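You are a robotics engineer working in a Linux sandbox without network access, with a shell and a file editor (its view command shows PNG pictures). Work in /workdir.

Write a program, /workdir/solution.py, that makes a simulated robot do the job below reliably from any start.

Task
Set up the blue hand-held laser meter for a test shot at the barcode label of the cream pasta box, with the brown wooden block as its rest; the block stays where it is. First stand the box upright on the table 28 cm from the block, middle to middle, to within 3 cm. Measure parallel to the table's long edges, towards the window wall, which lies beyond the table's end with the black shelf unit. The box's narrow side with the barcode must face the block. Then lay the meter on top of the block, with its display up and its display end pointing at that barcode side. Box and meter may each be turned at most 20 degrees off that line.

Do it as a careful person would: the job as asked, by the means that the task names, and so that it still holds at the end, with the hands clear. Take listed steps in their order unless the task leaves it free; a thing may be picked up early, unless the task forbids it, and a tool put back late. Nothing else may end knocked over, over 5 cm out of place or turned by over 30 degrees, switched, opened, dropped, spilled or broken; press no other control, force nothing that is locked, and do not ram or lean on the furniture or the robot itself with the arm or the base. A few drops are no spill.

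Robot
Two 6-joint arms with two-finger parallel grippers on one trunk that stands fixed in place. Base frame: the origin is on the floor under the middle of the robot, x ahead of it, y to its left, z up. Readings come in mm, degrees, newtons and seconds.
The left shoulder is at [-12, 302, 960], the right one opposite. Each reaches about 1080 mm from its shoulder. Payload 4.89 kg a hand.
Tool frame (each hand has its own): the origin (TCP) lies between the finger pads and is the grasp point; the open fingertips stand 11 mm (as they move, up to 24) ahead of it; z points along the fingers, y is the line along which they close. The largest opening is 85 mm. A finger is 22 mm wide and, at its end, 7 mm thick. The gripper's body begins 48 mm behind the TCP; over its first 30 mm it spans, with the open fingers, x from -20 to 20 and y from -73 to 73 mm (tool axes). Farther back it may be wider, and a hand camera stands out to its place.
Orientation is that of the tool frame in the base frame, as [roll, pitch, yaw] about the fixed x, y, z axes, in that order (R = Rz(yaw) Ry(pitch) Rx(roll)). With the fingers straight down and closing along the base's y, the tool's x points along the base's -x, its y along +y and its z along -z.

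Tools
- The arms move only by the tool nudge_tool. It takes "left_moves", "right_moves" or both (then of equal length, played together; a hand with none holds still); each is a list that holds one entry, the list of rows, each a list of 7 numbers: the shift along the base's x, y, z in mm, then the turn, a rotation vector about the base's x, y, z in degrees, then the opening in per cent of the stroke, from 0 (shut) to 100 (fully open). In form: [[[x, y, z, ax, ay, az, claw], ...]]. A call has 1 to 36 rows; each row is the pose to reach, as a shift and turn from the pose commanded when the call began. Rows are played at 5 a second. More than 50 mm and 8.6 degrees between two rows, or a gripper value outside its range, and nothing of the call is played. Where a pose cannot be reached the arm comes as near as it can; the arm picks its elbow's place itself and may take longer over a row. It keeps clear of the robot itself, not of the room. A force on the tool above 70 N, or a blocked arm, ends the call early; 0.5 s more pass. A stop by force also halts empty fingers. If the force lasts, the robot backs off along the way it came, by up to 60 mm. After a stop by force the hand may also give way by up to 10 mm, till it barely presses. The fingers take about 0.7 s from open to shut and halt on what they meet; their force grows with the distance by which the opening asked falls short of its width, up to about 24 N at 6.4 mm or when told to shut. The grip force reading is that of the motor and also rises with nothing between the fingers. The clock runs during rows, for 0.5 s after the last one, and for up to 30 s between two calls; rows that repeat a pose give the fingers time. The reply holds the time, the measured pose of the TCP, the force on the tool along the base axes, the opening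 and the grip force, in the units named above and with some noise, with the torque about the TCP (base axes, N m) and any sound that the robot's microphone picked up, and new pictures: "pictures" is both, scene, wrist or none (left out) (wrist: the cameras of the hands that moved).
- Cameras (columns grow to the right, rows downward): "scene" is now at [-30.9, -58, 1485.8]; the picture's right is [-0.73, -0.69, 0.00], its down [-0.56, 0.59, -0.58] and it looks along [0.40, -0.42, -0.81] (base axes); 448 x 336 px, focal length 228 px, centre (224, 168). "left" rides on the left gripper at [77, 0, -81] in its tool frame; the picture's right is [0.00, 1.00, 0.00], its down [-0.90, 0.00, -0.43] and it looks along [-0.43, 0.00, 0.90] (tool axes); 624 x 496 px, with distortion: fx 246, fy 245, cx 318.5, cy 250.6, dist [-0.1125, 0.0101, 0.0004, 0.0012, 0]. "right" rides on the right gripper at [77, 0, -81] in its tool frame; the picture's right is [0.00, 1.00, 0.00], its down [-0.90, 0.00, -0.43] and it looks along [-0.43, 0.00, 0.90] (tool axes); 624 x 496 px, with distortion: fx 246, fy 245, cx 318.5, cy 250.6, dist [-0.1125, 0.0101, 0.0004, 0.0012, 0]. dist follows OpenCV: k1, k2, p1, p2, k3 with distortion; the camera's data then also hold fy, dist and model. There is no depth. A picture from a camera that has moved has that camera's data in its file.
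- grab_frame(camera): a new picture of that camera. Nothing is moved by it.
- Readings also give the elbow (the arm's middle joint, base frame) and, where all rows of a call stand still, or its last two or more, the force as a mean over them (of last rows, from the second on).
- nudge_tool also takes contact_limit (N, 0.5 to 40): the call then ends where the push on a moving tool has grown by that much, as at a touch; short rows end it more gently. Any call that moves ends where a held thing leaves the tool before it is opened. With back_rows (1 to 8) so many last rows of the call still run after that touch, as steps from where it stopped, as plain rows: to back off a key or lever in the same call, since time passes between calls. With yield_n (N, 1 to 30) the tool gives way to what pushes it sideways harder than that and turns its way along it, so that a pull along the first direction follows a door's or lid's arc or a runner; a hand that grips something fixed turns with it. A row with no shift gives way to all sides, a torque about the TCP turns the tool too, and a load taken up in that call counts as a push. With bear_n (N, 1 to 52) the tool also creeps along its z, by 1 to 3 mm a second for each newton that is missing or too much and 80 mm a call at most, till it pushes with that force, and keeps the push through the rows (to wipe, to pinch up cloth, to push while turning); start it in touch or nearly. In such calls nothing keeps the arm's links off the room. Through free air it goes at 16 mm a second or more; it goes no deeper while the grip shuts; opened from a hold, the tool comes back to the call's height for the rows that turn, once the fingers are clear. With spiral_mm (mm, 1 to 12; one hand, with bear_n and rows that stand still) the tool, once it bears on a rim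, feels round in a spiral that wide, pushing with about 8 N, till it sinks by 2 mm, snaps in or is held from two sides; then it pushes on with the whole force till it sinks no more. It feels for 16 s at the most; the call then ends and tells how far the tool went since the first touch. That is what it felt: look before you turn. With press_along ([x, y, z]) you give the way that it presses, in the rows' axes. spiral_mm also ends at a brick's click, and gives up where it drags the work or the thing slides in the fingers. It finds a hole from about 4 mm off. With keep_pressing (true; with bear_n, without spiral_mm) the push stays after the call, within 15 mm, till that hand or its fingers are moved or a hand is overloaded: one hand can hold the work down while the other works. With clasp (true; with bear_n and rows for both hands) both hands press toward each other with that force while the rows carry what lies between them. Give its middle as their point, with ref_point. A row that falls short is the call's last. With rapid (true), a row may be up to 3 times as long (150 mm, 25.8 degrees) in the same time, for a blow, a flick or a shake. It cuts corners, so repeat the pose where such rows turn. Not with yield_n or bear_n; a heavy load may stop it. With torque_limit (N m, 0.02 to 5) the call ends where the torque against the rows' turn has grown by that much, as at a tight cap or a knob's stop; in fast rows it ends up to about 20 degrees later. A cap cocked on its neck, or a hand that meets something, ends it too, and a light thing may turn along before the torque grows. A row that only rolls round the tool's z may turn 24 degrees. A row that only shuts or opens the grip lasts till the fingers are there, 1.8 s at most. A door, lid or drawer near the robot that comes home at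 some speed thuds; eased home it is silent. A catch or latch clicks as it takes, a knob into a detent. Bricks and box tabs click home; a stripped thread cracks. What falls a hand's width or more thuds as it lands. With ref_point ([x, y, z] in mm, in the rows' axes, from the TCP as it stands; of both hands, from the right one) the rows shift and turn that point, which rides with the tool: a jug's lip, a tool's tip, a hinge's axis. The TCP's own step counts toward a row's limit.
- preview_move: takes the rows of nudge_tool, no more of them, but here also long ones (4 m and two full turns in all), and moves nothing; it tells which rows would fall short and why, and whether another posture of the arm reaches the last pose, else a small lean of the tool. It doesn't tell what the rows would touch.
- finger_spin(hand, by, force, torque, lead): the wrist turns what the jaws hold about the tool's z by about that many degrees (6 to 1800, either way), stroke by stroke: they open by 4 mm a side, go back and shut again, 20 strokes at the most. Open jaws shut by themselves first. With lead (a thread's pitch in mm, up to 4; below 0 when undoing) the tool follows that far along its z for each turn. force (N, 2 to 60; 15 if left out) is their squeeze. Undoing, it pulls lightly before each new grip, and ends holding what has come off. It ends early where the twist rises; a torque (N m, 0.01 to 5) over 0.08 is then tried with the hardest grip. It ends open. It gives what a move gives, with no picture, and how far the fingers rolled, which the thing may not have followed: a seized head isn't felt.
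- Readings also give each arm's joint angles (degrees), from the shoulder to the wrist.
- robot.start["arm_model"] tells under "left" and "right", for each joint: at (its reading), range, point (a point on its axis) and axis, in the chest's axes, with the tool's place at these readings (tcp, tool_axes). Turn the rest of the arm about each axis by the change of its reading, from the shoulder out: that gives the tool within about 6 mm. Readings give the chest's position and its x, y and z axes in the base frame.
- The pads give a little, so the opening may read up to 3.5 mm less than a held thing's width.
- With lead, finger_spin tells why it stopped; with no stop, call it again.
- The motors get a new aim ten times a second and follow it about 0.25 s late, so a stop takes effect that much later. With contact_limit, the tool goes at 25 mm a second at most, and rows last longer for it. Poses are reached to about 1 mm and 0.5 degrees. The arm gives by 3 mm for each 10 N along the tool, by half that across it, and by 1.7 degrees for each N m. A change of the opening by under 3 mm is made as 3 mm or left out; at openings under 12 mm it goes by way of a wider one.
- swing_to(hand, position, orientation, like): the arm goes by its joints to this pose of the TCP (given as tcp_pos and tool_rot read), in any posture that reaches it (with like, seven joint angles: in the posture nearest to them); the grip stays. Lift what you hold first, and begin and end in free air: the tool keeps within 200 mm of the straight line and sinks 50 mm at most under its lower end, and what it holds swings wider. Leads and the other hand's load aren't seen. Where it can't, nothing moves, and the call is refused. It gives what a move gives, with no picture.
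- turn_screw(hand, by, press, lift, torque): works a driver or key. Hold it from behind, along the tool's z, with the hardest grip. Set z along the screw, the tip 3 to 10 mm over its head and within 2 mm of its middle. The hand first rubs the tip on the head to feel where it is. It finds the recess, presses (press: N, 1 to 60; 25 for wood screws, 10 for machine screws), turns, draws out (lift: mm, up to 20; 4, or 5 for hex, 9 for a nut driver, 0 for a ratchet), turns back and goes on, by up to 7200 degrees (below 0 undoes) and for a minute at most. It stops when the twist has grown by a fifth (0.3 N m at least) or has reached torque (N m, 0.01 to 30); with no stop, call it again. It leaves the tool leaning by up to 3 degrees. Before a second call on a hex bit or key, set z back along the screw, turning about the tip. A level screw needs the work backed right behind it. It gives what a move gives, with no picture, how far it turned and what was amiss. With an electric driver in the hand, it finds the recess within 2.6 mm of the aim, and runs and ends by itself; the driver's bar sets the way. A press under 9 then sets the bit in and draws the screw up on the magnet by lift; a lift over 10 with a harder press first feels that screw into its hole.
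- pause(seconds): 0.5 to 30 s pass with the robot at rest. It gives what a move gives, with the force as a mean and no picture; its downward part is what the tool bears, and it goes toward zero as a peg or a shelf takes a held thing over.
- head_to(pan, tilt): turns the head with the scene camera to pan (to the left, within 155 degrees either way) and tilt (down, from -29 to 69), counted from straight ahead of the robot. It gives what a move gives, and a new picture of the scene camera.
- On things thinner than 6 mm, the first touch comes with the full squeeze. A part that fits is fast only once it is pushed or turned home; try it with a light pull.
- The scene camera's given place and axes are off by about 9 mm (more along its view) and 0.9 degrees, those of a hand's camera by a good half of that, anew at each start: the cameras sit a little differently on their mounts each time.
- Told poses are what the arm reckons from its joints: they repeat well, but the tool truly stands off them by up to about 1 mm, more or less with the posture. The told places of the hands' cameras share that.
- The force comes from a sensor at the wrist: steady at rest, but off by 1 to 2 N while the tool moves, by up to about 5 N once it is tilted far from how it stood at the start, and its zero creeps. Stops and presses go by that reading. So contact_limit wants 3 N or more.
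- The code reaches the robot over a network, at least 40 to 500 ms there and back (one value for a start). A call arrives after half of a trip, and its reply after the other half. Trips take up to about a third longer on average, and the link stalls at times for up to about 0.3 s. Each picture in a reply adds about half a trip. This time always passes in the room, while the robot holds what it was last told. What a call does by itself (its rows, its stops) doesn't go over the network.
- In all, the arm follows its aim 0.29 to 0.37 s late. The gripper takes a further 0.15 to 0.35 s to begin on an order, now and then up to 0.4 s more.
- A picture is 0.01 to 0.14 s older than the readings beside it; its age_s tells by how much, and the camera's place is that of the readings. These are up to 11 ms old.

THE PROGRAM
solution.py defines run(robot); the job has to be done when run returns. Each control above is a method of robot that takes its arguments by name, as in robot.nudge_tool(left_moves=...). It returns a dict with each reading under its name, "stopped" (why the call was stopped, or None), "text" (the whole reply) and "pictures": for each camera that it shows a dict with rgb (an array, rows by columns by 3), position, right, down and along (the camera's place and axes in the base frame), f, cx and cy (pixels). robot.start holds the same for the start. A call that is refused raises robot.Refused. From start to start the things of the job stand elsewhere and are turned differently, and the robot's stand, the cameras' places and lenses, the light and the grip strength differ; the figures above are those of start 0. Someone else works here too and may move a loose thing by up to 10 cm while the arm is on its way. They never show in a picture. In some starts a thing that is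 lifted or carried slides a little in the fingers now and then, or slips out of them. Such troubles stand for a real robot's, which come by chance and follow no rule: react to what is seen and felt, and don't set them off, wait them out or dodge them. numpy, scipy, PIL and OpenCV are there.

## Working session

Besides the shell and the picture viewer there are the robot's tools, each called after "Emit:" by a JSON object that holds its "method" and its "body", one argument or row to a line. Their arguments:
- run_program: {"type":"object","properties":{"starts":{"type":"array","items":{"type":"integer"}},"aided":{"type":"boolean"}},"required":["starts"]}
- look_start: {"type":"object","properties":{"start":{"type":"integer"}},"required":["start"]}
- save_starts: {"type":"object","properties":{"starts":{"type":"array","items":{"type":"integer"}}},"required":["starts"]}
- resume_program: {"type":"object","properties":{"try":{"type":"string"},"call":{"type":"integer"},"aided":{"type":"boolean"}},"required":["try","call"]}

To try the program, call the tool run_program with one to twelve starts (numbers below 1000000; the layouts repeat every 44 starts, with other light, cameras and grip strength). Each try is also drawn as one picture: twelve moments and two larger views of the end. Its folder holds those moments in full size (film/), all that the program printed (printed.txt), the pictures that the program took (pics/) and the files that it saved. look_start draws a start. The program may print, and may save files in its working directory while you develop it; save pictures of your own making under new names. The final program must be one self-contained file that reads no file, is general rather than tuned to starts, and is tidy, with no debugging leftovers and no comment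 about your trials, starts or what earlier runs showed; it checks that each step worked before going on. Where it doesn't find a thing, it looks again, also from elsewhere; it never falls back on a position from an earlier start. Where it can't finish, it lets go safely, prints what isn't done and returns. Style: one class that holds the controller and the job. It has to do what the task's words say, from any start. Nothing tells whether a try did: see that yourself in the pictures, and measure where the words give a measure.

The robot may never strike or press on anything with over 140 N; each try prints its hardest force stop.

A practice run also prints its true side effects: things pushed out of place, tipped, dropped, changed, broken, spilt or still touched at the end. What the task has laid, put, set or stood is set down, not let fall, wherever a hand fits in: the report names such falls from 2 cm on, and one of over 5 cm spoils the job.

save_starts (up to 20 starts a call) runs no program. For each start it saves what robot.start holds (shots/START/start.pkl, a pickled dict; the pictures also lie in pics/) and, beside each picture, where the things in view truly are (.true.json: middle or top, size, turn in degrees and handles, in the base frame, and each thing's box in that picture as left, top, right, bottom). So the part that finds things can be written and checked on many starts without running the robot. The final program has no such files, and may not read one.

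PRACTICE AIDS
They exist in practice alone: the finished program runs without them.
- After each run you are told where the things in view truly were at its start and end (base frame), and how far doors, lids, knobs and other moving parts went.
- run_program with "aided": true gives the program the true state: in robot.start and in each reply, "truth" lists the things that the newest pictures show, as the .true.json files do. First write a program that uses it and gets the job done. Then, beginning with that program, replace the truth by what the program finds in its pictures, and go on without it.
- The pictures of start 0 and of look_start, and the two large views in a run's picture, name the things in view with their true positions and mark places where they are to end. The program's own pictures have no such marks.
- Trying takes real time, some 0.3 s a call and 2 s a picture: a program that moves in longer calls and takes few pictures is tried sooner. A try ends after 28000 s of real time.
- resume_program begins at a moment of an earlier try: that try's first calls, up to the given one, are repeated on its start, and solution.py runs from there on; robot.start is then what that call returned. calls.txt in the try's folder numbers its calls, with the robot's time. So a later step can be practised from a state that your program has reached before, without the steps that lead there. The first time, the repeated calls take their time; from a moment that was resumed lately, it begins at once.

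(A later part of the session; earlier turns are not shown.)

```bash
cd /workdir && ls && cat build.sh && wc -l src/*.py && cat src/head.py src/arm.py
```

```text
build.sh
col.py
crops.py
dev.py
ds.py
ed.py
ev.py
feas.py
kin.py
lay.py
lg.sh
mock.py
mont.py
pics
plantest.py
replay.py
runs
sheet.py
shots
solution.py
src
src_aided
start0
t1.py
t10.py
t11.py
t12.py
t13.py
t14.py
t15.py
t16.py
t17.py
t18.py
t19.py
t2.py
t3.py
t4.py
t5.py
t6.py
t7.py
t8.py
t9.py
tab.py
truemount.py
util.py
v
vt.py
vtest.py
cd /workdir
cat src/head.py src/arm.py src/see.py src/find.py src/job.py > dev.py
if [ "$1" = final ]; then cp dev.py solution.py; else cat dev.py src/debug.py > solution.py; fi
if [ "$1" = drop ]; then printf '\nDROPS += [float(x) for x in np.random.default_rng().uniform(120, 185, 2)]\n' >> solution.py; fi
  112 src/aided.py
  324 src/arm.py
   62 src/debug.py
  113 src/find.py
  200 src/head.py
  298 src/job.py
  164 src/see.py
 1273 total
"""Stand the pasta box in line with the wooden block, then lay the laser meter on the block, aimed at it.

Lengths are in mm and angles in degrees. A place is (x, y, yaw) in the base frame.
"""
import itertools

import cv2
import numpy as np
from scipy.optimize import least_squares
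from scipy.spatial.transform import Rotation

HANDS = ("left", "right")
UP = np.array([0.0, 0.0, 1.0])
TABLE_Z = 765.0
TABLE_SIZE = (1700.0, 1000.0)
TABLE_ROUNDING = 190.0
SIZE = {"box": (122.0, 56.0, 190.0), "block": (200.0, 70.0, 35.0), "meter": (112.0, 48.0, 26.0)}
BLOCK_TOP = TABLE_Z + SIZE["block"][2]
BUTTON_OFFSET = 12.0
SHOT_LENGTH = 280.0
ROOM_REACH, ROOM_STEP = 1100, 10
ROOM_PAST_ENDS = 480.0

STROKE = 85.0
ARM_REACH = 1150.0
SHOULDER_SWEEP = 210.0

# Grips across a thing's width: lean of the tool, the TCP's shift along the thing, its height, opening, cost.
GRIPS = {
    "box": [(0, 0, 161, 85, 0.0), (10, 0, 164, 85, 0.3), (20, 0, 168, 85, 1.4), (35, 38, 164, 85, 2.0),
            (45, 37, 164, 85, 2.0), (55, 37, 157, 85, 2.2), (62, 37, 152, 85, 2.8)],
    "meter": [(0, 0, 27, 85, 0.0), (12, 0, 28, 85, 0.6), (24, 0, 29, 85, 1.6), (0, 0, 27, 70, 1.0),
              (12, 0, 28, 70, 1.6), (0, 0, 27, 62, 3.0)],
}
HOVER = {"box": 50.0, "meter": 90.0}
CARRY_HEIGHT = {"box": 18.0, "meter": 24.0}
CARRY_STEP = {"box": 18.0, "meter": 26.0}
BOWS = [(0, 1.0), *itertools.product((40, -40, 90, -90, 150, -150, 220, -220), (0.6, 1.0, 1.7))]
RUN_INS = [(184, 0, 0.0), (119, 90, 0.6), (119, -90, 0.6), (0, 0, 8.0)]
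BOX_WEIGHT = 5.8
TOUCH = 3.5
SAFE_Z = 1130.0
MOST_MOVES = 40
CAMERA = np.array([77.0, 0.0, -81.0])

# Balls that cover the open hand with its camera, in the tool frame: x, y, z, radius.
HAND_BALLS = np.array([(5, 45, 8, 6), (-5, 45, 8, 6), (5, -45, 8, 6), (-5, -45, 8, 6), (0, 52, -28, 14), (0, -52, -28, 14),
                       (0, 54, -62, 20), (0, -54, -62, 20), (0, 0, -85, 38), (0, 0, -125, 45), (0, 0, -180, 48),
                       (80, 0, -88, 32), (48, 0, -110, 25)], float)
FINGER_SIDE = np.sign(HAND_BALLS[:, 1]) * (HAND_BALLS[:, 2] > -40)
BALL_RADII = np.r_[HAND_BALLS[:, 3], 60, 60, 60, 55, 45, 45, 50, 70, 70, 55, 55, 60, 75, 75]

# Every picture is redrawn as if taken through this ideal lens.
CANVAS = (860, 650)
LENS = np.array([[250.0, 0.0, 430.0], [0.0, 250.0, 325.0], [0.0, 0.0, 1.0]])
MOUNT_ERROR = np.array([4.0, 4.0, 10.0, 0.4, 0.4, 0.4])

# The outline by which a thing is known: length, width, rounding of the corners, lowest and highest level.
SHAPE = {"table": (*TABLE_SIZE, TABLE_ROUNDING, 0.0, 0.0), "block": (200.0, 70.0, 2.0, 0.0, 34.0),
         "meter": (113.0, 48.0, 7.0, 2.0, 21.0), "box": (110.0, 43.0, 4.0, 190.0, 190.0),
         "finger": (21.0, 8.0, 0.5, -25.0, 12.0)}
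FINGER_Y = 45.8
EDGE_BLEED = 0.9
MARKS = 120


def unit(angle):
    """Level unit vectors for headings."""
    a = np.radians(angle)
    return np.stack([np.cos(a), np.sin(a), np.zeros_like(a)], -1)


def wrap(angle, period=360.0):
    return (angle + period / 2) % period - period / 2


def bearing(offset):
    return np.degrees(np.arctan2(offset[1], offset[0]))


def dot(a, b):
    return (a * b).sum(-1)


def distance(place, other):
    """The level distance between places or points."""
    return np.linalg.norm(place[..., :2] - other[..., :2], axis=-1)


def near(place, other, shift, turn):
    return distance(place, other) < shift and abs(wrap(place[2] - other[2])) < turn


def tool_axes(heading, lean):
    """Tool axes, as columns, with the fingers leaning from straight down towards the heading."""
    heading, lean = np.broadcast_arrays(np.asarray(heading, float), np.radians(lean))
    ahead, sin, cos = unit(heading), np.sin(lean)[..., None], np.cos(lean)[..., None]
    x, z = -ahead * cos - UP * sin, ahead * sin - UP * cos
    return np.stack([x, np.cross(z, x), z], -1)


def slope_at(z):
    """With its middle resting between the table and the block's top, the meter leans on the block: how steeply."""
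    return np.degrees(np.arcsin((z - TABLE_Z) / (SIZE["meter"][0] / 2))) if TABLE_Z < z < BLOCK_TOP else 0.0


def to_base(place, points, z=TABLE_Z):
    """Points (K, 3) of things that rest at places (..., 3) and height z, as (..., K, 3) in the base frame."""
    place = np.asarray(place, float)[..., None, :]
    cos, sin, _ = unit(slope_at(z))
    ahead, left = unit(place[..., 2]), unit(place[..., 2] + 90)
    return (place * [1, 1, 0] + z * UP + points[:, :1] * (cos * ahead + sin * UP) + points[:, 1:2] * left
            + points[:, 2:] * (cos * UP - sin * ahead))


def to_local(place, points):
    """Level coordinates of base-frame points in the frame of a place."""
    offset = np.asarray(points)[..., :2] - place[:2]
    return np.stack([offset @ unit(place[2])[:2], offset @ unit(place[2] + 90)[:2]], -1)


def outside_rectangle(local, size, rounding=0.0):
    """Signed distance of level points from a centred rectangle."""
    excess = np.abs(local) - np.asarray(size[:2]) / 2 + rounding
    return np.linalg.norm(np.maximum(excess, 0), axis=-1) + np.minimum(excess.max(-1), 0) - rounding


def outline(size, z=0.0, per_side=5):
    """Points round a centred rectangle."""
    corners = np.array([(1, 1), (-1, 1), (-1, -1), (1, -1), (1, 1)]) * np.asarray(size[:2]) / 2
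    points = np.vstack([np.linspace(a, b, per_side, endpoint=False) for a, b in itertools.pairwise(corners)])
    return np.c_[points, np.full(len(points), z)]


def ramp(values, low, high):
    """0 at low and beyond, 1 at high and beyond."""
    return np.clip((values - low) / (high - low), 0, 1)


def shape_points(length, width, rounding, low, high):
    """Corner points of an upright prism with rounded corners."""
    angles = (np.arange(0, 360, 90)[:, None] + np.linspace(0, 90, 5)).ravel()
    centres = np.repeat([(1, 1, 0), (-1, 1, 0), (-1, -1, 0), (1, -1, 0)], 5, 0) * (length / 2 - rounding, width / 2 - rounding, 0)
    return np.vstack([centres + rounding * unit(angles) + z * UP for z in (low, high)])


def project(view, points):
    """Pixels of base-frame points; far outside the picture for those behind the lens."""
    ahead = (points - view["position"]) @ view["axes"] @ LENS.T
    return np.where(ahead[..., 2:] > 5, ahead[..., :2] / np.maximum(ahead[..., 2:], 5), -1e4)


def sample(image, pixels):
    """An image's values at pixels; NaN where nothing was seen."""
    grid = pixels.reshape(len(pixels), -1, 2).astype(np.float32)
    return cv2.remap(image, grid, None, cv2.INTER_LINEAR, borderValue=np.nan).reshape(pixels.shape[:-1])


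def paint(image, view, points, value):
    """Fill what the hull of base-frame points covers in a view."""
    pixels = project(view, points)
    pixels = pixels[pixels[:, 0] != -1e4]
    if len(pixels) > 2:
        cv2.fillConvexPoly(image, cv2.convexHull(np.clip(pixels, -3e4, 3e4).astype(np.int32)), value)


def seen_mean(values, axis=None, blank=0.0):
    """The mean of the values that are not NaN."""
    count = np.isfinite(values).sum(axis)
    return np.where(count > 0, np.nansum(values, axis) / np.maximum(count, 1), blank)


def level_grid(centre, reach, step):
    """A square of points on the table's plane; columns run along x and rows along y."""
    axis = np.arange(-(reach // step), reach // step + 1) * step
    return np.stack([*np.meshgrid(centre[0] + axis, centre[1] + axis), np.full((len(axis),) * 2, TABLE_Z)], -1)


class Unfinished(Exception):
    """The job can't be taken any further."""


class LaserShotSetup:
    """Finds the things with the cameras, plans the arms' moves and does the job."""

    def __init__(self, robot):
        self.robot = robot
        self.reply = robot.start
        self.arms = {hand: self.read_arm(hand) for hand in HANDS}
        self.claw = {hand: 100.0 for hand in HANDS}
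        self.places = {}
        self.base_z = {name: TABLE_Z for name in SIZE}
        self.table = None
        self.window_heading = None
        self.room = None
        self.held = None
        self.empty_load = 0.0
        self.misses = {name: np.zeros((len(HANDS), len(self.grips(name)))) for name in GRIPS}
        self.mount = {hand: np.zeros(6) for hand in HANDS}

    # ------------------------------------------------------------------ arm geometry

    def read_arm(self, hand):
        model = self.reply["arm_model"][hand]
        point, axis = np.array(model["point"]) + self.reply["chest position"], np.array(model["axis"])
        tcp = np.array(model["tcp"]) + self.reply["chest position"]
        return {"base": point[0],
                "upper": np.linalg.norm(np.cross(point[3] - point[1], axis[1])),
                "fore": np.linalg.norm(np.cross(point[4] - point[3], axis[1])),
                "side": (point[5] - point[0]) @ axis[1],
                "wrist": abs((point[6] - point[5]) @ axis[5]),
                "tool": (tcp - point[5]) @ model["tool_axes"][2]}

    def pose(self, hand):
        axes = Rotation.from_euler("xyz", self.reply[f"{hand}_tool_rot"], degrees=True).as_matrix()
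        return np.array(self.reply[f"{hand}_tcp_pos"]), axes

    def joints(self, hand, position, axes):
        """Elbow-up posture for tool poses: swing, lift, elbow, wrist pitch, wrist yaw, roll. NaN out of reach."""
        arm, z = self.arms[hand], axes[..., 2]
        centre = position - arm["tool"] * z - arm["base"]
        with np.errstate(invalid="ignore"):
            swing = np.degrees(np.arctan2(centre[..., 1], centre[..., 0])
                               - np.arcsin(arm["side"] / np.linalg.norm(centre[..., :2], axis=-1)))
            ahead, left = unit(swing), unit(swing + 90)
            link = np.cross(z, left)
            link /= np.linalg.norm(link, axis=-1, keepdims=True)
            wrist = centre - arm["wrist"] * link
            out, up = dot(wrist, ahead), wrist[..., 2]
            elbow = np.arccos((out ** 2 + up ** 2 - arm["upper"] ** 2 - arm["fore"] ** 2)
                              / (2 * arm["upper"] * arm["fore"]))
        lift = np.arctan2(up, out) + np.arctan2(arm["fore"] * np.sin(elbow), arm["upper"] + arm["fore"] * np.cos(elbow))
        pitch = np.arctan2(link[..., 2], dot(link, ahead))
        yaw = np.arcsin(np.clip(dot(z, left), -1, 1))
        roll = np.arctan2(dot(np.cross(axes[..., 0], link), z), -dot(link, axes[..., 0]))
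        return np.stack([swing, *np.degrees([lift, elbow, pitch, yaw, roll])], -1)

    def posture(self, hand):
        return self.joints(hand, *self.pose(hand))

    def body(self, hand, joints, opening=STROKE):
        """For postures: the TCP, the tool's axes, and the centres of balls that cover hand and arm."""
        arm = self.arms[hand]
        ahead, left = unit(joints[..., 0]), unit(joints[..., 0] + 90)
        lift, elbow, pitch, yaw, roll = np.moveaxis(np.radians(joints[..., 1:]), -1, 0)[..., None]
        upper, fore, link = (np.cos(a) * ahead + np.sin(a) * UP for a in (lift, lift - elbow, pitch))
        bend = arm["base"] + arm["upper"] * upper
        wrist = bend + arm["fore"] * fore
        aside = arm["side"] * left
        centre = wrist + aside + arm["wrist"] * link
        z = np.sin(yaw) * left + np.cos(yaw) * np.cross(left, link)
        x = -np.cos(roll) * link - np.sin(roll) * np.cross(z, link)
        position, axes = centre + arm["tool"] * z, np.stack([x, np.cross(z, x), z], -1)
        arm_balls = [centre, wrist + aside, wrist, *(wrist - k * 80 * fore for k in range(1, 5)), bend,
                     *(bend + aside - k * arm["upper"] / 4 * upper for k in range(5)), arm["base"] + 0 * aside]
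        hand_balls = position[..., None, :] + HAND_BALLS[:, :3] @ np.swapaxes(axes, -1, -2)
        hand_balls -= (np.asarray(STROKE - opening)[..., None] / 2 * FINGER_SIDE)[..., None] * axes[..., None, :, 1]
        return position, axes, np.concatenate([hand_balls, np.stack(arm_balls, -2)], -2)

    def posture_cost(self, hand, joints, ignore=(), other_arm=True, opening=STROKE):
        """How awkward or tight postures are; infinite where they can't be taken or would touch something."""
        valid = np.isfinite(joints).all(-1)
        joints = np.where(valid[..., None], joints, 45.0)
        swing, lift, elbow, pitch, yaw, roll = np.moveaxis(joints, -1, 0)
        valid &= ((np.abs(swing) < 130) & (lift > -15) & (lift < 150) & (elbow > 9) & (elbow < 158)
                  & (np.abs(yaw) < 65) & (np.abs(roll) < 170) & (np.abs(pitch - lift + elbow) < 150))
        cost = (np.maximum(30 - elbow, 0) / 12) ** 2 + (np.maximum(elbow - 130, 0) / 14) ** 2 + (roll / 220) ** 2
        balls, radii = self.body(hand, joints, opening)[2], BALL_RADII
        lowest = balls[..., 2] - radii
        valid &= lowest.min(-1) > TABLE_Z + 3
        for name, place in self.places.items():
            if name not in ignore:
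                beside = np.maximum(outside_rectangle(to_local(place, balls), SIZE[name]), 0)
                above = np.maximum(balls[..., 2] - self.base_z[name] - SIZE[name][2], 0)
                gap = (np.hypot(beside, above) - radii).min(-1)
                valid &= gap > 2
                cost += (np.maximum(35 - gap, 0) / 18) ** 2
        if self.table is not None:
            gap = TABLE_SIZE[0] / 2 + ROOM_PAST_ENDS - (np.abs(to_local(self.table, balls)[..., 0]) + radii).max(-1)
            valid &= gap > 0
            cost += (np.maximum(30 - gap, 0) / 20) ** 2
        if self.room is not None:
            gap = np.maximum(self.room_at("tall", balls) - radii, lowest - TABLE_Z - 320).min(-1)
            cost += (np.maximum(30 - gap, 0) / 20) ** 2
        other = self.other(hand)
        gap = (np.linalg.norm(balls - self.arms[other]["base"], axis=-1) - radii).min(-1)
        cost += (np.maximum(SHOULDER_SWEEP + 70 - gap, 0) / 35) ** 2
        if other_arm:
            theirs = self.body(other, self.posture(other))[2]
            gap = (np.linalg.norm(balls[..., None, :] - theirs, axis=-1) - radii - radii[:, None]).min((-1, -2))
            valid &= gap > 25
        return np.where(valid, cost, np.inf)

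    @staticmethod
    def other(hand):
        return HANDS[1 - HANDS.index(hand)]

    # ------------------------------------------------------------------ moving

    def play(self, hand, positions, axes, step=40.0, settle=2, **options):
        """Lead a hand along a dense path. Tells whether it got to the end unstopped."""
        turns = np.degrees(Rotation.from_matrix(axes[1:] @ np.swapaxes(axes[:-1], 1, 2)).magnitude())
        progress = np.r_[0, np.cumsum(np.maximum(np.linalg.norm(np.diff(positions, axis=0), axis=1), 5.8 * turns) + 1e-6)]
        count = int(progress[-1] / step) + 1
        marks = np.r_[0.4, np.arange(1, count), count - 0.4, count] / count if count > 1 else np.ones(1)
        stops = np.minimum(np.searchsorted(progress, marks * progress[-1]), len(positions) - 1)
        for part in np.array_split(np.r_[stops, [stops[-1]] * settle].astype(int), len(stops) // 30 + 1):
            position, turned = self.pose(hand)
            turns = Rotation.from_matrix(axes[part] @ turned.T).as_rotvec(degrees=True)
            rows = np.c_[positions[part] - position, turns, np.full(len(part), self.claw[hand])]
            self.reply = self.robot.nudge_tool(**{f"{hand}_moves": [rows.tolist()]}, pictures="none", **options)
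            if self.reply["stopped"]:
                return False
        return np.linalg.norm(self.pose(hand)[0] - positions[-1]) < 6

    def line(self, hand, position, axes=None, **options):
        """Move the tool along a straight line."""
        start, turned = self.pose(hand)
        turn = Rotation.from_matrix((turned if axes is None else axes) @ turned.T).as_rotvec()
        share = np.linspace(0, 1, 200)[:, None]
        return self.play(hand, start + share * (position - start), Rotation.from_rotvec(share * turn).as_matrix() @ turned, **options)

    def set_claw(self, hand, opening):
        self.claw[hand] = 100 * opening / STROKE
        self.reply = self.robot.nudge_tool(**{f"{hand}_moves": [[[0, 0, 0, 0, 0, 0, self.claw[hand]]] * 6]}, pictures="none")

    def load(self, hand):
        """The downward force on the tool."""
        return -(self.reply.get(f"{hand}_mean force") or self.reply[f"{hand}_wrist_force"])[2]

    def route(self, hand, goal):
        """Postures from the present one to the goal, by way of raised ones where that keeps clearer."""
        start = self.posture(hand)

        def raised(joints, rise):
            position, axes, _ = self.body(hand, joints)
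            tries = self.joints(hand, position + rise * UP - np.arange(0, 300, 20)[:, None] * unit(joints[0]), axes)
            return [j for j in tries if j[2] > 25][:1]

        best, best_cost = None, np.inf
        for before, after in itertools.product((0, 100, 250), repeat=2):
            stops = [start, *(raised(start, before) if before else []), *(raised(goal, after) if after else []), goal]
            sparse = np.vstack([np.linspace(a, b, 25) for a, b in itertools.pairwise(stops)])
            costs = self.posture_cost(hand, sparse)
            costs[:np.argmax(np.isfinite(costs[:8]))] = 0
            cost = costs.max() + costs.mean() + (before + after) / 500
            if cost < best_cost:
                best, best_cost = stops, cost
        return best and np.vstack([np.linspace(a, b, 400) for a, b in itertools.pairwise(best)])

    def travel(self, hand, goal):
        """Take an empty hand through free air to a posture, opening it on the way."""
        route = self.route(hand, goal)
        self.claw[hand] = 100.0
        return route is not None and self.play(hand, *self.body(hand, route)[:2])

    def lookout(self, hand, swing, reach=380.0, height=1230.0, heading=None, lean=15.0):
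        """A raised posture, with the swing counted outwards from straight ahead."""
        base = self.arms[hand]["base"]
        outwards = swing * np.sign(base[1])
        position = (base + reach * unit(outwards)) * [1, 1, 0] + height * UP
        return self.joints(hand, position, tool_axes(outwards if heading is None else heading, lean))

    def make_way(self, hand, postures):
        """Park the other arm clear of the postures that this one is about to take."""
        other = self.other(hand)
        needed = self.body(hand, np.vstack([postures, np.linspace(self.posture(hand), postures[0], 8)]))[2]

        def gap(joints):
            theirs = self.body(other, joints)[2]
            return (np.linalg.norm(needed[..., None, :] - theirs, axis=-1) - BALL_RADII - BALL_RADII[:, None]).min()

        if gap(self.posture(other)) < 110:
            spots = [self.lookout(other, swing) for swing in (-28, -15, 0, 20, 40, 60)]
            for spot in sorted(spots, key=lambda joints: -min(gap(joints), 130)):
                if self.travel(other, spot):
                    break

    # ------------------------------------------------------------------ planning

    @staticmethod
    def grips(name):
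        """Rows of: turn against the thing, lean, shift, height, opening, cost."""
        return np.array([(turn, sign * lean, -sign * shift, *rest) for lean, shift, *rest in GRIPS[name]
                         for sign in ((1, -1) if lean else (1,)) for turn in (0, 180)], float)

    @staticmethod
    def sloped(grip, z):
        """Grips as they are while the thing rests at height z: tipped with it where it leans."""
        grip = grip.copy()
        slope = slope_at(z) * np.cos(np.radians(grip[..., 0]))
        grip[..., 1] += slope
        grip[..., 2] -= grip[..., 3] * np.sin(np.radians(slope))
        grip[..., 3] *= np.cos(np.radians(slope))
        return grip

    @staticmethod
    def grip_pose(place, grip, z, back=0.0):
        """The tool's pose for a grip on a thing whose foot is at height z, drawn back along the fingers."""
        heading = place[..., 2] + grip[..., 0]
        axes = tool_axes(heading, grip[..., 1])
        position = place * [1, 1, 0] + grip[..., 2:3] * unit(heading) + (grip[..., 3] + z)[..., None] * UP
        return position - np.asarray(back)[..., None] * axes[..., 2], axes

    @staticmethod
    def stand_off(name, grip):
        """How far back from a grip the fingers are above the thing."""
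        return (SIZE[name][2] + 26 - grip[..., 3]) / np.cos(np.radians(grip[..., 1])) + 11

    def grip_costs(self, hand, name, places, z):
        """Cost of taking or leaving the thing at each place with each grip: (places, grips)."""
        places, grips = places[:, None], self.sloped(self.grips(name), z)
        ignore = (name, "block") if z > TABLE_Z else (name,)
        costs = [self.posture_cost(hand, self.joints(hand, *self.grip_pose(places, grips, z + lift, back)), ignore, False, grips[:, 4])
                 for lift, back in ((0, 0), (CARRY_HEIGHT[name], 0), (0, self.stand_off(name, grips)))]
        return np.max(costs, 0)

    def foot_room(self, name, places, ignore=()):
        """Free table round the thing's foot at each place."""
        foot = to_base(places, outline(SIZE[name]))
        gaps = [outside_rectangle(to_local(place, foot), SIZE[other]) for other, place in self.places.items()
                if other != name and other not in ignore]
        return np.min([self.room_at("flat", foot) + 15, *gaps], 0).min(-1)

    def carry_way(self, hand, name, grip, start, end, end_z):
        """Places and heights that take a held thing low over free table to the end, and their cost.

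        The meter crosses the block's edge display first if it can, so that a slip leaves it face up and free to grip.
        """
        share = np.linspace(0, 1, 41)[:, None]
        climbs = end_z > TABLE_Z == self.base_z[name]
        best, best_cost = None, np.inf
        for (run_in, swivel, cost), detour, (bow, peak), (early, late) in itertools.product(
                RUN_INS if climbs else [(0, 0, 0)], (0, 360), BOWS, ((0, 1), (0, 0.5), (0.5, 1))):
            entry = end - run_in * unit(end[2] + swivel) + swivel * UP
            turn = wrap(entry[2] - start[2])
            turn -= detour * np.sign(turn)
            cost += abs(bow) / 150 + abs(turn) / 360 + 0.1 * (late - early < 1) + climbs * distance(start, entry) / 400
            if cost >= best_cost:
                continue
            way = start + share * (entry - start) + bow * np.sin(np.pi * share ** peak) * unit(bearing(entry - start) + 90)
            way[:, 2] = start[2] + turn * ramp(share[:, 0], early, late)
            over_block = max(end_z, self.base_z[name]) > TABLE_Z and not run_in
            room = self.foot_room(name, way, ("block",) * over_block)
            wanted = np.clip(np.minimum(room[0] + 150 * share[:, 0], room[-1] + 150 * (1 - share[:, 0])) - 5, 0, 45)
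            cost += (np.maximum(wanted - room, 0).max() / 12) ** 2
            if run_in:
                way = np.vstack([way, way[-1] + share[2::2] * run_in * unit(entry[2])])
                way = np.vstack([way, way[-1] - share[4::4] * swivel * UP])
            heights = self.carry_heights(name, way)
            joints = self.joints(hand, *self.grip_pose(way, grip, heights))
            ignore = (name, "block") if name == "meter" else (name,)
            cost += self.posture_cost(hand, joints, ignore, False, SIZE[name][1]).max()
            if cost < best_cost and np.abs(np.diff(joints[:, 5])).max() < 90:
                best, best_cost = np.c_[way, heights], cost
        return best, best_cost

    def carry_heights(self, name, way):
        """Just clear of the table, rising in good time wherever the way leads over the block or the meter."""
        foot = to_base(way, outline(SIZE[name]))
        heights = np.full(len(way), TABLE_Z + CARRY_HEIGHT[name])
        for other in {"block", "meter"} - {name}:
            gap = outside_rectangle(to_local(self.places[other], foot), SIZE[other]).min(-1)
            rise = ramp(gap, 26, 11) * (self.base_z[other] - TABLE_Z + SIZE[other][2])
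            heights = np.maximum(heights, TABLE_Z + CARRY_HEIGHT[name] + rise)
        return heights

    def plan(self, name, goals, goal_costs, goal_z):
        """The best next move: to one of the goals, or to a stop on the table from which one can be reached."""
        start, grips = self.places[name], self.grips(name)
        take = np.array([self.grip_costs(hand, name, start[None], self.base_z[name])[0] for hand in HANDS]) + grips[:, 5]
        take += 1.5 * self.misses[name]
        leave = np.array([self.grip_costs(hand, name, goals, goal_z) for hand in HANDS]) + goal_costs[:, None]
        move = self.best_move(name, take[:, None] + leave, goals, goal_z)
        if move is None or move["cost"] > 7 + (leave + grips[:, 5]).min():
            middle = (start + goals[0]) / 2
            stops = np.array([(middle[0] + x, middle[1] + y, goals[0, 2] + turn) for turn in range(0, 360, 45)
                              for x, y in itertools.product(range(-240, 241, 60), repeat=2)])
            stops = stops[self.foot_room(name, stops) > 60]
            if len(stops):
                there = np.array([self.grip_costs(hand, name, stops, TABLE_Z) for hand in HANDS])
                onward = (there + grips[:, 5] + leave.min(1)[:, None]).min((0, 2))
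                onward += (np.linalg.norm((stops - start)[:, :2], axis=1) + np.linalg.norm((stops - goals[0])[:, :2], axis=1)) / 400
                relay = self.best_move(name, take[:, None] + there + onward[:, None] + 3, stops, TABLE_Z)
                if relay is not None and (move is None or relay["cost"] < move["cost"]):
                    move = relay
        return move

    def best_move(self, name, costs, ends, end_z):
        """Of the cheapest choices in costs (hands, ends, grips), the best that has a way from start to end."""
        best = None
        for flat in np.argsort(costs, axis=None)[:12]:
            h, e, g = np.unravel_index(flat, costs.shape)
            if not np.isfinite(costs[h, e, g]) or (best and costs[h, e, g] + 0.5 > best["cost"]):
                break
            grip = self.grips(name)[g]
            way, cost = self.carry_way(HANDS[h], name, grip, self.places[name], ends[e], end_z)
            cost = costs[h, e, g] + cost / 2
            if way is not None and (best is None or cost < best["cost"]):
                best = {"hand": HANDS[h], "grip": grip, "way": way, "end": ends[e], "end_z": end_z, "cost": cost,
                        "choice": (h, g)}
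        return best

    def box_goals(self):
        """The box's exact place first, then places a little off it for when the arms can barely reach."""
        block, heading = self.places["block"], self.window_heading
        exact = np.r_[(block + SHOT_LENGTH * unit(heading))[:2], heading + 180]
        shifts = [np.zeros(3)] + [r * unit(a) for r in (7, 14) for a in range(0, 360, 45)]
        slack = np.array([shift + turn * UP for turn in (0, -5, 5, -10, 10) for shift in shifts])
        return exact + slack, (np.linalg.norm(slack[:, :2], axis=1) / 7) ** 2 + (slack[:, 2] / 6) ** 2, TABLE_Z

    def meter_goals(self):
        """The middle of the block's top, aimed at the middle of the box's barcode side."""
        block = self.places["block"]
        target = to_base(self.places["box"], np.array([(SIZE["box"][0] / 2, 0, 0)]))[0]
        return np.r_[block[:2], bearing(target - block)][None], np.zeros(1), BLOCK_TOP

    def aside_goals(self):
        """Places for the meter on bare table, out of the box's way."""
        meter = self.places["meter"]
        spots = np.array([meter + reach * unit(angle) for reach in (100, 160, 220) for angle in range(0, 360, 30)])
        gaps = outside_rectangle(to_local(self.box_goals()[0][0], to_base(spots, outline(SIZE["meter"]))), SIZE["box"]).min(-1)
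        room = np.minimum(gaps - 30, self.foot_room("meter", spots))
        return spots, np.linalg.norm(spots - meter, axis=1) / 100 + (np.maximum(60 - room, 0) / 10) ** 2, TABLE_Z
```

```bash
cd /workdir && cat src/see.py
```

```text
    # ------------------------------------------------------------------ seeing

    def look(self, hand):
        """A new view from a hand's camera: its pose, and maps of how well each pixel suits each thing."""
        picture = self.robot.grab_frame(camera=hand)["pictures"][hand]
        lens = np.array([[picture["f"], 0, picture["cx"]], [0, picture.get("fy", picture["f"]), picture["cy"]], [0, 0, 1]])
        sources = cv2.initUndistortRectifyMap(lens, np.array(picture.get("dist", np.zeros(5))), None, LENS, CANVAS, cv2.CV_32FC1)
        colour = cv2.GaussianBlur(picture["rgb"].astype(np.float32), (0, 0), 0.6)
        colour = cv2.remap(colour, *sources, cv2.INTER_LINEAR, borderValue=(np.nan,) * 3)
        view = {"hand": hand, "told": (picture["position"], np.column_stack([picture["right"], picture["down"], picture["along"]]))}
        self.aim(view)
        hidden = self.robot_pixels(view)
        pixels = colour[~hidden][::16]
        pixels = pixels[np.ptp(pixels, axis=1) < 0.2 * pixels.max(1)]
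        if len(pixels):
            colour /= np.median(pixels[pixels[:, 1] >= np.percentile(pixels[:, 1], 60)], axis=0) + 1
        tcp, tool = self.pose(hand)
        view["grip"] = {"hand": hand, "told": ((view["told"][0] - tcp) @ tool, tool.T @ view["told"][1]),
                        "finger": ramp(colour.mean(-1), 0.8, 0.1)}
        colour[hidden] = np.nan
        red, green, blue = np.moveaxis(colour, -1, 0)
        light, warmth = (red + green + blue) / 3, (red - blue) / (red + blue + 0.06)
        view.update(light=light,
                    table=ramp(light, 0.3, 0.55) * ramp(np.abs(warmth), 0.16, 0.06),
                    block=ramp(warmth, 0.08, 0.3) * ramp(light, 0.02, 0.06),
                    meter=ramp(-warmth, 0.03, 0.2) * ramp(light, 0.02, 0.06),
                    box=ramp(np.sqrt(light), 0.8, 0.3),
                    card=ramp(warmth, 0.01, 0.06),
                    red=ramp((red - green) / (red + green + 0.06), 0.1, 0.3))
        return view

    def robot_pixels(self, view):
        """Where a view shows the camera's own gripper or the arms."""
        mask = np.zeros(CANVAS[::-1], np.uint8)
        position, axes = self.pose(view["hand"])
        half = self.reply[f"{view['hand']}_opening"] / 2
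        tip = np.interp(half, (0, 25, 43), (24, 20, 11)) + 4
        parts = [((-20, 20), (-80, 80), (-72, -46))]
        for side in (1, -1):
            parts += [((-14, 14), (side * (half - 3), side * (half + 16)), (tip - 45, tip)),
                      ((-20, 20), (side * (half - 12), side * (half + 34)), (-60, tip - 38))]
        for part in parts:
            paint(mask, view, position + np.array(list(itertools.product(*part))) @ axes.T, 1)
        surface = np.array([p for p in itertools.product((-1, 0, 1), repeat=3) if any(p)], float)
        surface /= np.linalg.norm(surface, axis=1, keepdims=True)
        for hand in HANDS:
            balls = list(zip(self.body(hand, self.posture(hand))[2], BALL_RADII + 12))
            for centre, radius in balls[len(HAND_BALLS) + 1 if hand == view["hand"] else 0:]:
                paint(mask, view, centre + radius * surface, 1)
        return mask > 0

    def evidence(self, name, view):
        """A view's map for a thing, blank where other things may stand in front of it."""
        image = view[name].copy()
        for other in {"table": SIZE, "block": ("box", "meter"), "meter": ("box",)}.get(name, ()):
            if other in self.places:
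                length, width, height = SIZE[other]
                corners = shape_points(length + 6, width + 6, 0, 0, height + 2)
                paint(image, view, to_base(self.places[other], corners, self.base_z[other]), np.nan)
        return image

    def candidates(self, name, views, centre, reach, z):
        """The likeliest places of a thing, from the views laid over each other at the level of its outline."""
        length, width, rounding, low, high = SHAPE[name]
        step = 20 if name == "table" else 5
        grid = level_grid(centre, reach + length / 2, step)

        def layer(maps, level):
            values = [sample(image, project(view, grid + (z + level - TABLE_Z) * UP)) for view, image in zip(views, maps)]
            return seen_mean(2 * np.array(values) - 1, 0).astype(np.float32)

        top = layer([self.evidence(name, view) for view in views], 0.3 * low + 0.7 * high)
        below = np.mean([layer([view["card"] for view in views], level) for level in (20, 80, 140)], 0) if name == "box" else None
        kernel_points, yaws = level_grid((0, 0), 0.65 * length + 30, step), np.arange(0, 180, 3 if name == "table" else 10)
        scores = []
        for yaw in yaws:
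            outside = outside_rectangle(to_local(np.array([0.0, 0.0, yaw]), kernel_points), (length, width), rounding)
            inner, ring = (outside < 0).astype(np.float32), ((outside > step) & (outside < 4.5 * step)).astype(np.float32)
            score = cv2.filter2D(top, -1, inner / inner.sum() - ring / ring.sum(), borderType=cv2.BORDER_CONSTANT)
            if below is not None:
                score += cv2.filter2D(below, -1, inner / inner.sum() - 0.5 * ring / ring.sum(), borderType=cv2.BORDER_CONSTANT)
            scores.append(score)
        allowed = np.abs(grid[..., :2] - centre[:2]).max(-1) <= reach
        if name != "table":
            allowed &= outside_rectangle(to_local(self.table, grid), TABLE_SIZE, TABLE_ROUNDING) < -10
            allowed &= np.min([distance(grid, arm["base"]) for arm in self.arms.values()], 0) < ARM_REACH
        count, apart, turned = (12, 250, 10) if name == "table" else (4, 0.4 * length, 180)
        scores, found = np.array(scores) * allowed, []
        while len(found) < count and scores.max() > 0.3:
            turn, row, column = np.unravel_index(scores.argmax(), scores.shape)
            found.append(np.r_[grid[row, column, :2], yaws[turn]])
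            alike = np.abs(wrap(yaws - yaws[turn], 180)) < turned
            scores[alike[:, None, None] & (distance(grid, found[-1]) < apart)] = 0
        return found

    @staticmethod
    def edge_marks(view, image, shape, place, z, span):
        """Points of a thing's outline in a view, each with the nearest edge across it: pixel, normal and contrast."""
        corners = project(view, to_base(place, shape, z))
        ahead = corners[:, 0] > -1e4
        order = np.flatnonzero(ahead)[cv2.convexHull(corners[ahead].astype(np.float32), returnPoints=False).ravel()] if ahead.all() else np.arange(len(shape) // 2)
        loop = shape[np.r_[order, order[0]]]
        run = np.r_[0, np.cumsum(np.linalg.norm(np.diff(loop, axis=0), axis=1) + 1e-6)]
        marks = np.linspace(0, run[-1], MARKS, endpoint=False)
        points, onward = (np.stack([np.interp(marks + d, run, column) for column in loop.T], -1) for d in (0, 0.5))
        pixels = project(view, to_base(place, points, z))
        along = project(view, to_base(place, onward, z)) - pixels
        normals = along[:, ::-1] * (1, -1) / (np.linalg.norm(along, axis=1, keepdims=True) + 1e-9)
        normals *= np.sign(dot(normals, pixels - project(view, to_base(place, 0.9 * points + 0.1 * shape.mean(0), z))))[:, None]
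        zoom = max(1.0, 220 / np.linalg.norm(to_base(place, shape, z).mean(0) - view["position"]))
        offsets = np.arange(-span - 2, span + 2.1, 0.5)
        profiles = sample(image, pixels[:, None] + zoom * offsets[:, None] * normals[:, None])
        steps = sum(profiles[:, k:len(offsets) - 8 + k] * weight for k, weight in enumerate((.25, .25, .25, .25, 0, -.25, -.25, -.25, -.25)))
        usable = np.isfinite(steps[:, 2 * span])
        steps = np.nan_to_num(steps) * (1 - 0.3 * (offsets[4:-4] / span) ** 2)
        near_peak = np.abs(np.arange(steps.shape[1]) - steps.argmax(1)[:, None]) <= 2
        weights = np.maximum(steps - 0.6 * steps.max(1, keepdims=True), 0) * near_peak + 1e-9 * near_peak
        edges = pixels + (zoom * weights @ offsets[4:-4] / weights.sum(1) + EDGE_BLEED)[:, None] * normals
        return points[usable], edges[usable], normals[usable] / zoom, steps.max(1)[usable]

    def fit(self, sightings, spans, tune=False):
        """Pull sightings (name, place, z, views) onto the edges in their views; with tune, the cameras' mounts too.

        Gives for each the place, the share of its outline that is confirmed, and how many outlines' worth was seen.
        """
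        count = 3 * len(sightings)
        pictures = [(index, view, self.evidence(name, view))
                    for index, (name, _, _, views) in enumerate(sightings) for view in views]
        values = np.concatenate([place for _, place, _, _ in sightings] + [self.mount[hand] for hand in HANDS if tune])
        freedom = np.repeat([0.01 if name == "finger" else 30.0 for name, *_ in sightings], 3)

        def unpack(trial):
            if tune:
                self.mount = dict(zip(HANDS, trial[count:].reshape(2, 6)))
                for view in {id(view): view for _, view, _ in pictures}.values():
                    self.aim(view)
            return trial[:count].reshape(-1, 3)

        def misses(trial):
            places = unpack(trial)
            return np.concatenate([dot(project(view, to_base(places[index], points, sightings[index][2])) - edges, normals)
                                   for (index, view, _), (points, edges, normals, _) in zip(pictures, marks)])

        def residuals(trial):
            miss, scale = misses(trial), span / 3
            robust = ramp(contrast, 0.08, 0.4) * np.sign(miss) * scale * np.sqrt(np.log1p((miss / scale) ** 2))
            return np.r_[robust, (trial - values)[:count] / freedom, 2 * trial[count:] / np.tile(MOUNT_ERROR, 2 * tune)]

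        for span in spans:
            places = unpack(values)
            marks = [self.edge_marks(view, image, shape_points(*SHAPE[sightings[index][0]]), places[index], sightings[index][2], span)
                     for index, view, image in pictures]
            contrast = np.concatenate([mark[3] for mark in marks])
            values = least_squares(residuals, values, xtol=1e-4, ftol=1e-4, x_scale="jac").x
        confirmed = ramp(contrast, 0.08, 0.25) * ramp(np.abs(misses(values)), 3.5, 2.0)
        owner = np.repeat([index for index, _, _ in pictures], [len(mark[3]) for mark in marks])
        return [(place, float(seen_mean(confirmed[owner == index])), (owner == index).sum() / MARKS)
                for index, place in enumerate(unpack(values))]

    def aim(self, view):
        """Correct a view's pose by what is known of its camera's mount."""
        (position, axes), mount = view["told"], self.mount[view["hand"]]
        view.update(position=position + axes @ mount[:3], axes=axes @ cv2.Rodrigues(np.radians(mount[3:]))[0])
```

```bash
cd /workdir && cat src/find.py
```

```text
    def locate(self, name, views, anywhere=False):
        """Find a thing in the views, near its last place or anywhere on the table, and note it. Tells if that worked."""
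        views = [view for view in views if anywhere or self.shows_top(view, name)]
        if not views:
            return False
        last = self.places.get(name)
        centre, reach = (self.table, TABLE_SIZE[0] / 2) if anywhere else (last, 170)
        levels = [TABLE_Z]
        if name == "meter" and "block" in self.places and distance(centre, self.places["block"]) < reach + 100:
            levels.append(BLOCK_TOP)
        fits = []
        for z in levels:
            guesses = self.candidates(name, views, centre, reach, z)
            fits += [self.settle(name, views, guess, z) for guess in (guesses if anywhere else [last, *guesses])]
        if len(levels) > 1:
            fits += [self.settle_leaning(views, place) for score, place, _ in fits if score > 0.25]
        fits = [fit for fit in fits if fit[0] > 0.6 and self.plausible(name, views, *fit[1:])]
        if fits:
            _, place, self.base_z[name] = max(fits, key=lambda fit: fit[0])
            if name != "meter" and last is not None:
                place[2] = last[2] + wrap(place[2] - last[2], 180)
            self.places[name] = place
        return bool(fits)

    def settle(self, name, views, guess, z, spans=(16, 8, 4, 3)):
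        """Fit a thing that rests at height z. Gives a score, its place and that height."""
        place, share, seen = self.fit([(name, guess, z, views)], spans)[0]
        if name == "meter" and not slope_at(z):
            place[2] += 180 * (self.button_sign(views, place, z) < 0)
        return share * ramp(seen, -1.5, 1.0), place, z

    def settle_leaning(self, views, place):
        """Fit the meter as leaning on the block with its display end, where it lies after a slip at the block's edge."""
        for spans in ((16, 8), (8, 4), (4, 3)):
            ahead = np.arange(0.0, 75.0)
            over = outside_rectangle(to_local(self.places["block"], place + ahead[:, None] * unit(place[2])), SIZE["block"]) < 0
            if not over.any():
                return 0.0, place, TABLE_Z
            heights = np.arange(TABLE_Z + 17, BLOCK_TOP - 2, 0.5)
            edge = heights + ahead[over][0] * np.tan(np.radians([slope_at(z) for z in heights]))
            score, place, z = self.settle("meter", views, place, heights[np.abs(edge - BLOCK_TOP).argmin()], spans)
        return score - 0.02, place, z

    def plausible(self, name, views, place, z):
        """Whether a fitted outline is seen broadly enough, is filled as the thing is, and has something to rest on."""
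        length, width, _, _, high = SHAPE[name]
        inner = to_base(place, np.vstack([outline((length * k, width * k), high) for k in (0.5, 0.85)]), z)
        pixels = [project(view, inner) for view in views]
        fills = np.array([sample(self.evidence(name, view), p) for view, p in zip(views, pixels)])
        breadths = [min(cv2.minAreaRect(p.astype(np.float32))[1]) for p, fill in zip(pixels, fills) if np.isfinite(fill).sum() > 3]
        if seen_mean(fills) < 0.4 or max(breadths, default=0) < 8:
            return False
        if name != "meter":
            return True
        foot = to_base(place, np.vstack([np.zeros(3), outline(SIZE[name])]), z)
        gaps = outside_rectangle(to_local(self.places["block"], foot), SIZE["block"]) if "block" in self.places else np.ones(2)
        rests = gaps[0] < 0 if z == BLOCK_TOP else gaps.min() > -7 if z == TABLE_Z else gaps[0] > -4 and gaps.min() < 5
        return rests and self.button_sign(views, place, z) > 0.3

    @staticmethod
    def button_sign(views, place, z):
        """Near 1 where the meter's red button lies behind its middle, as it does when the yaw is that of the display end."""
        spot = outline((6, 6), SIZE["meter"][2] + 5, 2)
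        behind, ahead = (seen_mean(np.array([sample(view["red"], project(view, to_base(place, spot + (x, 0, 0), z))) for view in views]))
                         for x in (-BUTTON_OFFSET, BUTTON_OFFSET))
        return behind - ahead

    def read_side(self, view):
        """For the box's narrow side towards the camera: its yaw, whether a barcode is at its foot, and a label above that."""
        place = self.places["box"]
        yaw = place[2] + 180 * (to_local(place, view["position"])[0] < 0)
        across, up = np.meshgrid(np.arange(-22, 23), np.arange(150))
        face = np.c_[np.full(up.size, SIZE["box"][0] / 2), across.ravel(), up.ravel()]
        light = sample(view["light"], project(view, to_base(np.r_[place[:2], yaw], face)).reshape(*up.shape, 2))
        towards = view["position"] - to_base(np.r_[place[:2], yaw], face[:1])[0]
        if np.isnan(light[:125]).any() or towards @ unit(yaw) < 0.3 * np.linalg.norm(towards):
            return yaw, False, False
        ink = (1 - light[:125] / (cv2.morphologyEx(light[:125], cv2.MORPH_CLOSE, np.ones((27, 9))) + 1e-3))[:, 8:-8]
        blank, barcode, label = ink[38:54].mean(), ink[14:30].mean(), ink[82:122].mean()
        self.dbg = (round(float(blank), 2), round(float(barcode), 2), round(float(label), 2))
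        return yaw, barcode - blank > 0.13, label - blank > 0.15 * (barcode - blank)

    @staticmethod
    def contrast_towards(view, heading):
        """How far the brightest outshines the darkest near the horizon: much at a window over a black shelf, little on a bare wall."""
        bearings, leans = np.meshgrid(heading + np.linspace(-16, 16, 60), np.linspace(72, 100, 60))
        light = sample(view["light"], project(view, view["position"] + 1000 * tool_axes(bearings, leans)[..., 2]))
        if np.isfinite(light).mean() < 0.3:
            return np.nan
        return np.ptp(np.log(np.nanpercentile(light, (3, 97)) + 0.05))

    def map_room(self, views):
        """Note where the table is bare, and from that how far each spot is from its edge and from other things on it."""
        grid = level_grid(self.table, ROOM_REACH, ROOM_STEP)
        bare = np.zeros(grid.shape[:2], bool)
        for view in views:
            light = np.log(view["light"] + 0.05)
            rough = np.abs(cv2.GaussianBlur(light, (0, 0), 0.8) - cv2.GaussianBlur(light, (0, 0), 2.0)) > 0.012
            clean = (view["table"] > 0.5) & (cv2.blur(rough.astype(np.float32), (15, 15)) < 0.06)
            bare |= (sample(clean.astype(np.float32), project(view, grid)) > 0.5) & (np.linalg.norm(grid - view["position"], axis=-1) < 900)
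        for name, place in self.places.items():
            bare |= outside_rectangle(to_local(place, grid), SIZE[name]) < 60
        inside = -outside_rectangle(to_local(self.table, grid), TABLE_SIZE, TABLE_ROUNDING)
        _, blots, sizes, _ = cv2.connectedComponentsWithStats((~bare & (inside > 40)).astype(np.uint8))
        bare = (blots == 0) | (sizes[blots, cv2.CC_STAT_AREA] < 50)
        bare = cv2.morphologyEx(bare.astype(np.uint8), cv2.MORPH_OPEN, np.ones((13, 13)))
        clear = cv2.distanceTransform(bare, cv2.DIST_L2, 5) * ROOM_STEP
        self.room = {"corner": grid[0, 0, :2], "tall": clear, "flat": np.minimum(clear, inside)}

    def room_at(self, kind, points):
        cells = np.clip(np.rint((points[..., :2] - self.room["corner"]) / ROOM_STEP), 0, len(self.room[kind]) - 1).astype(int)
        return self.room[kind][cells[..., 1], cells[..., 0]]
```

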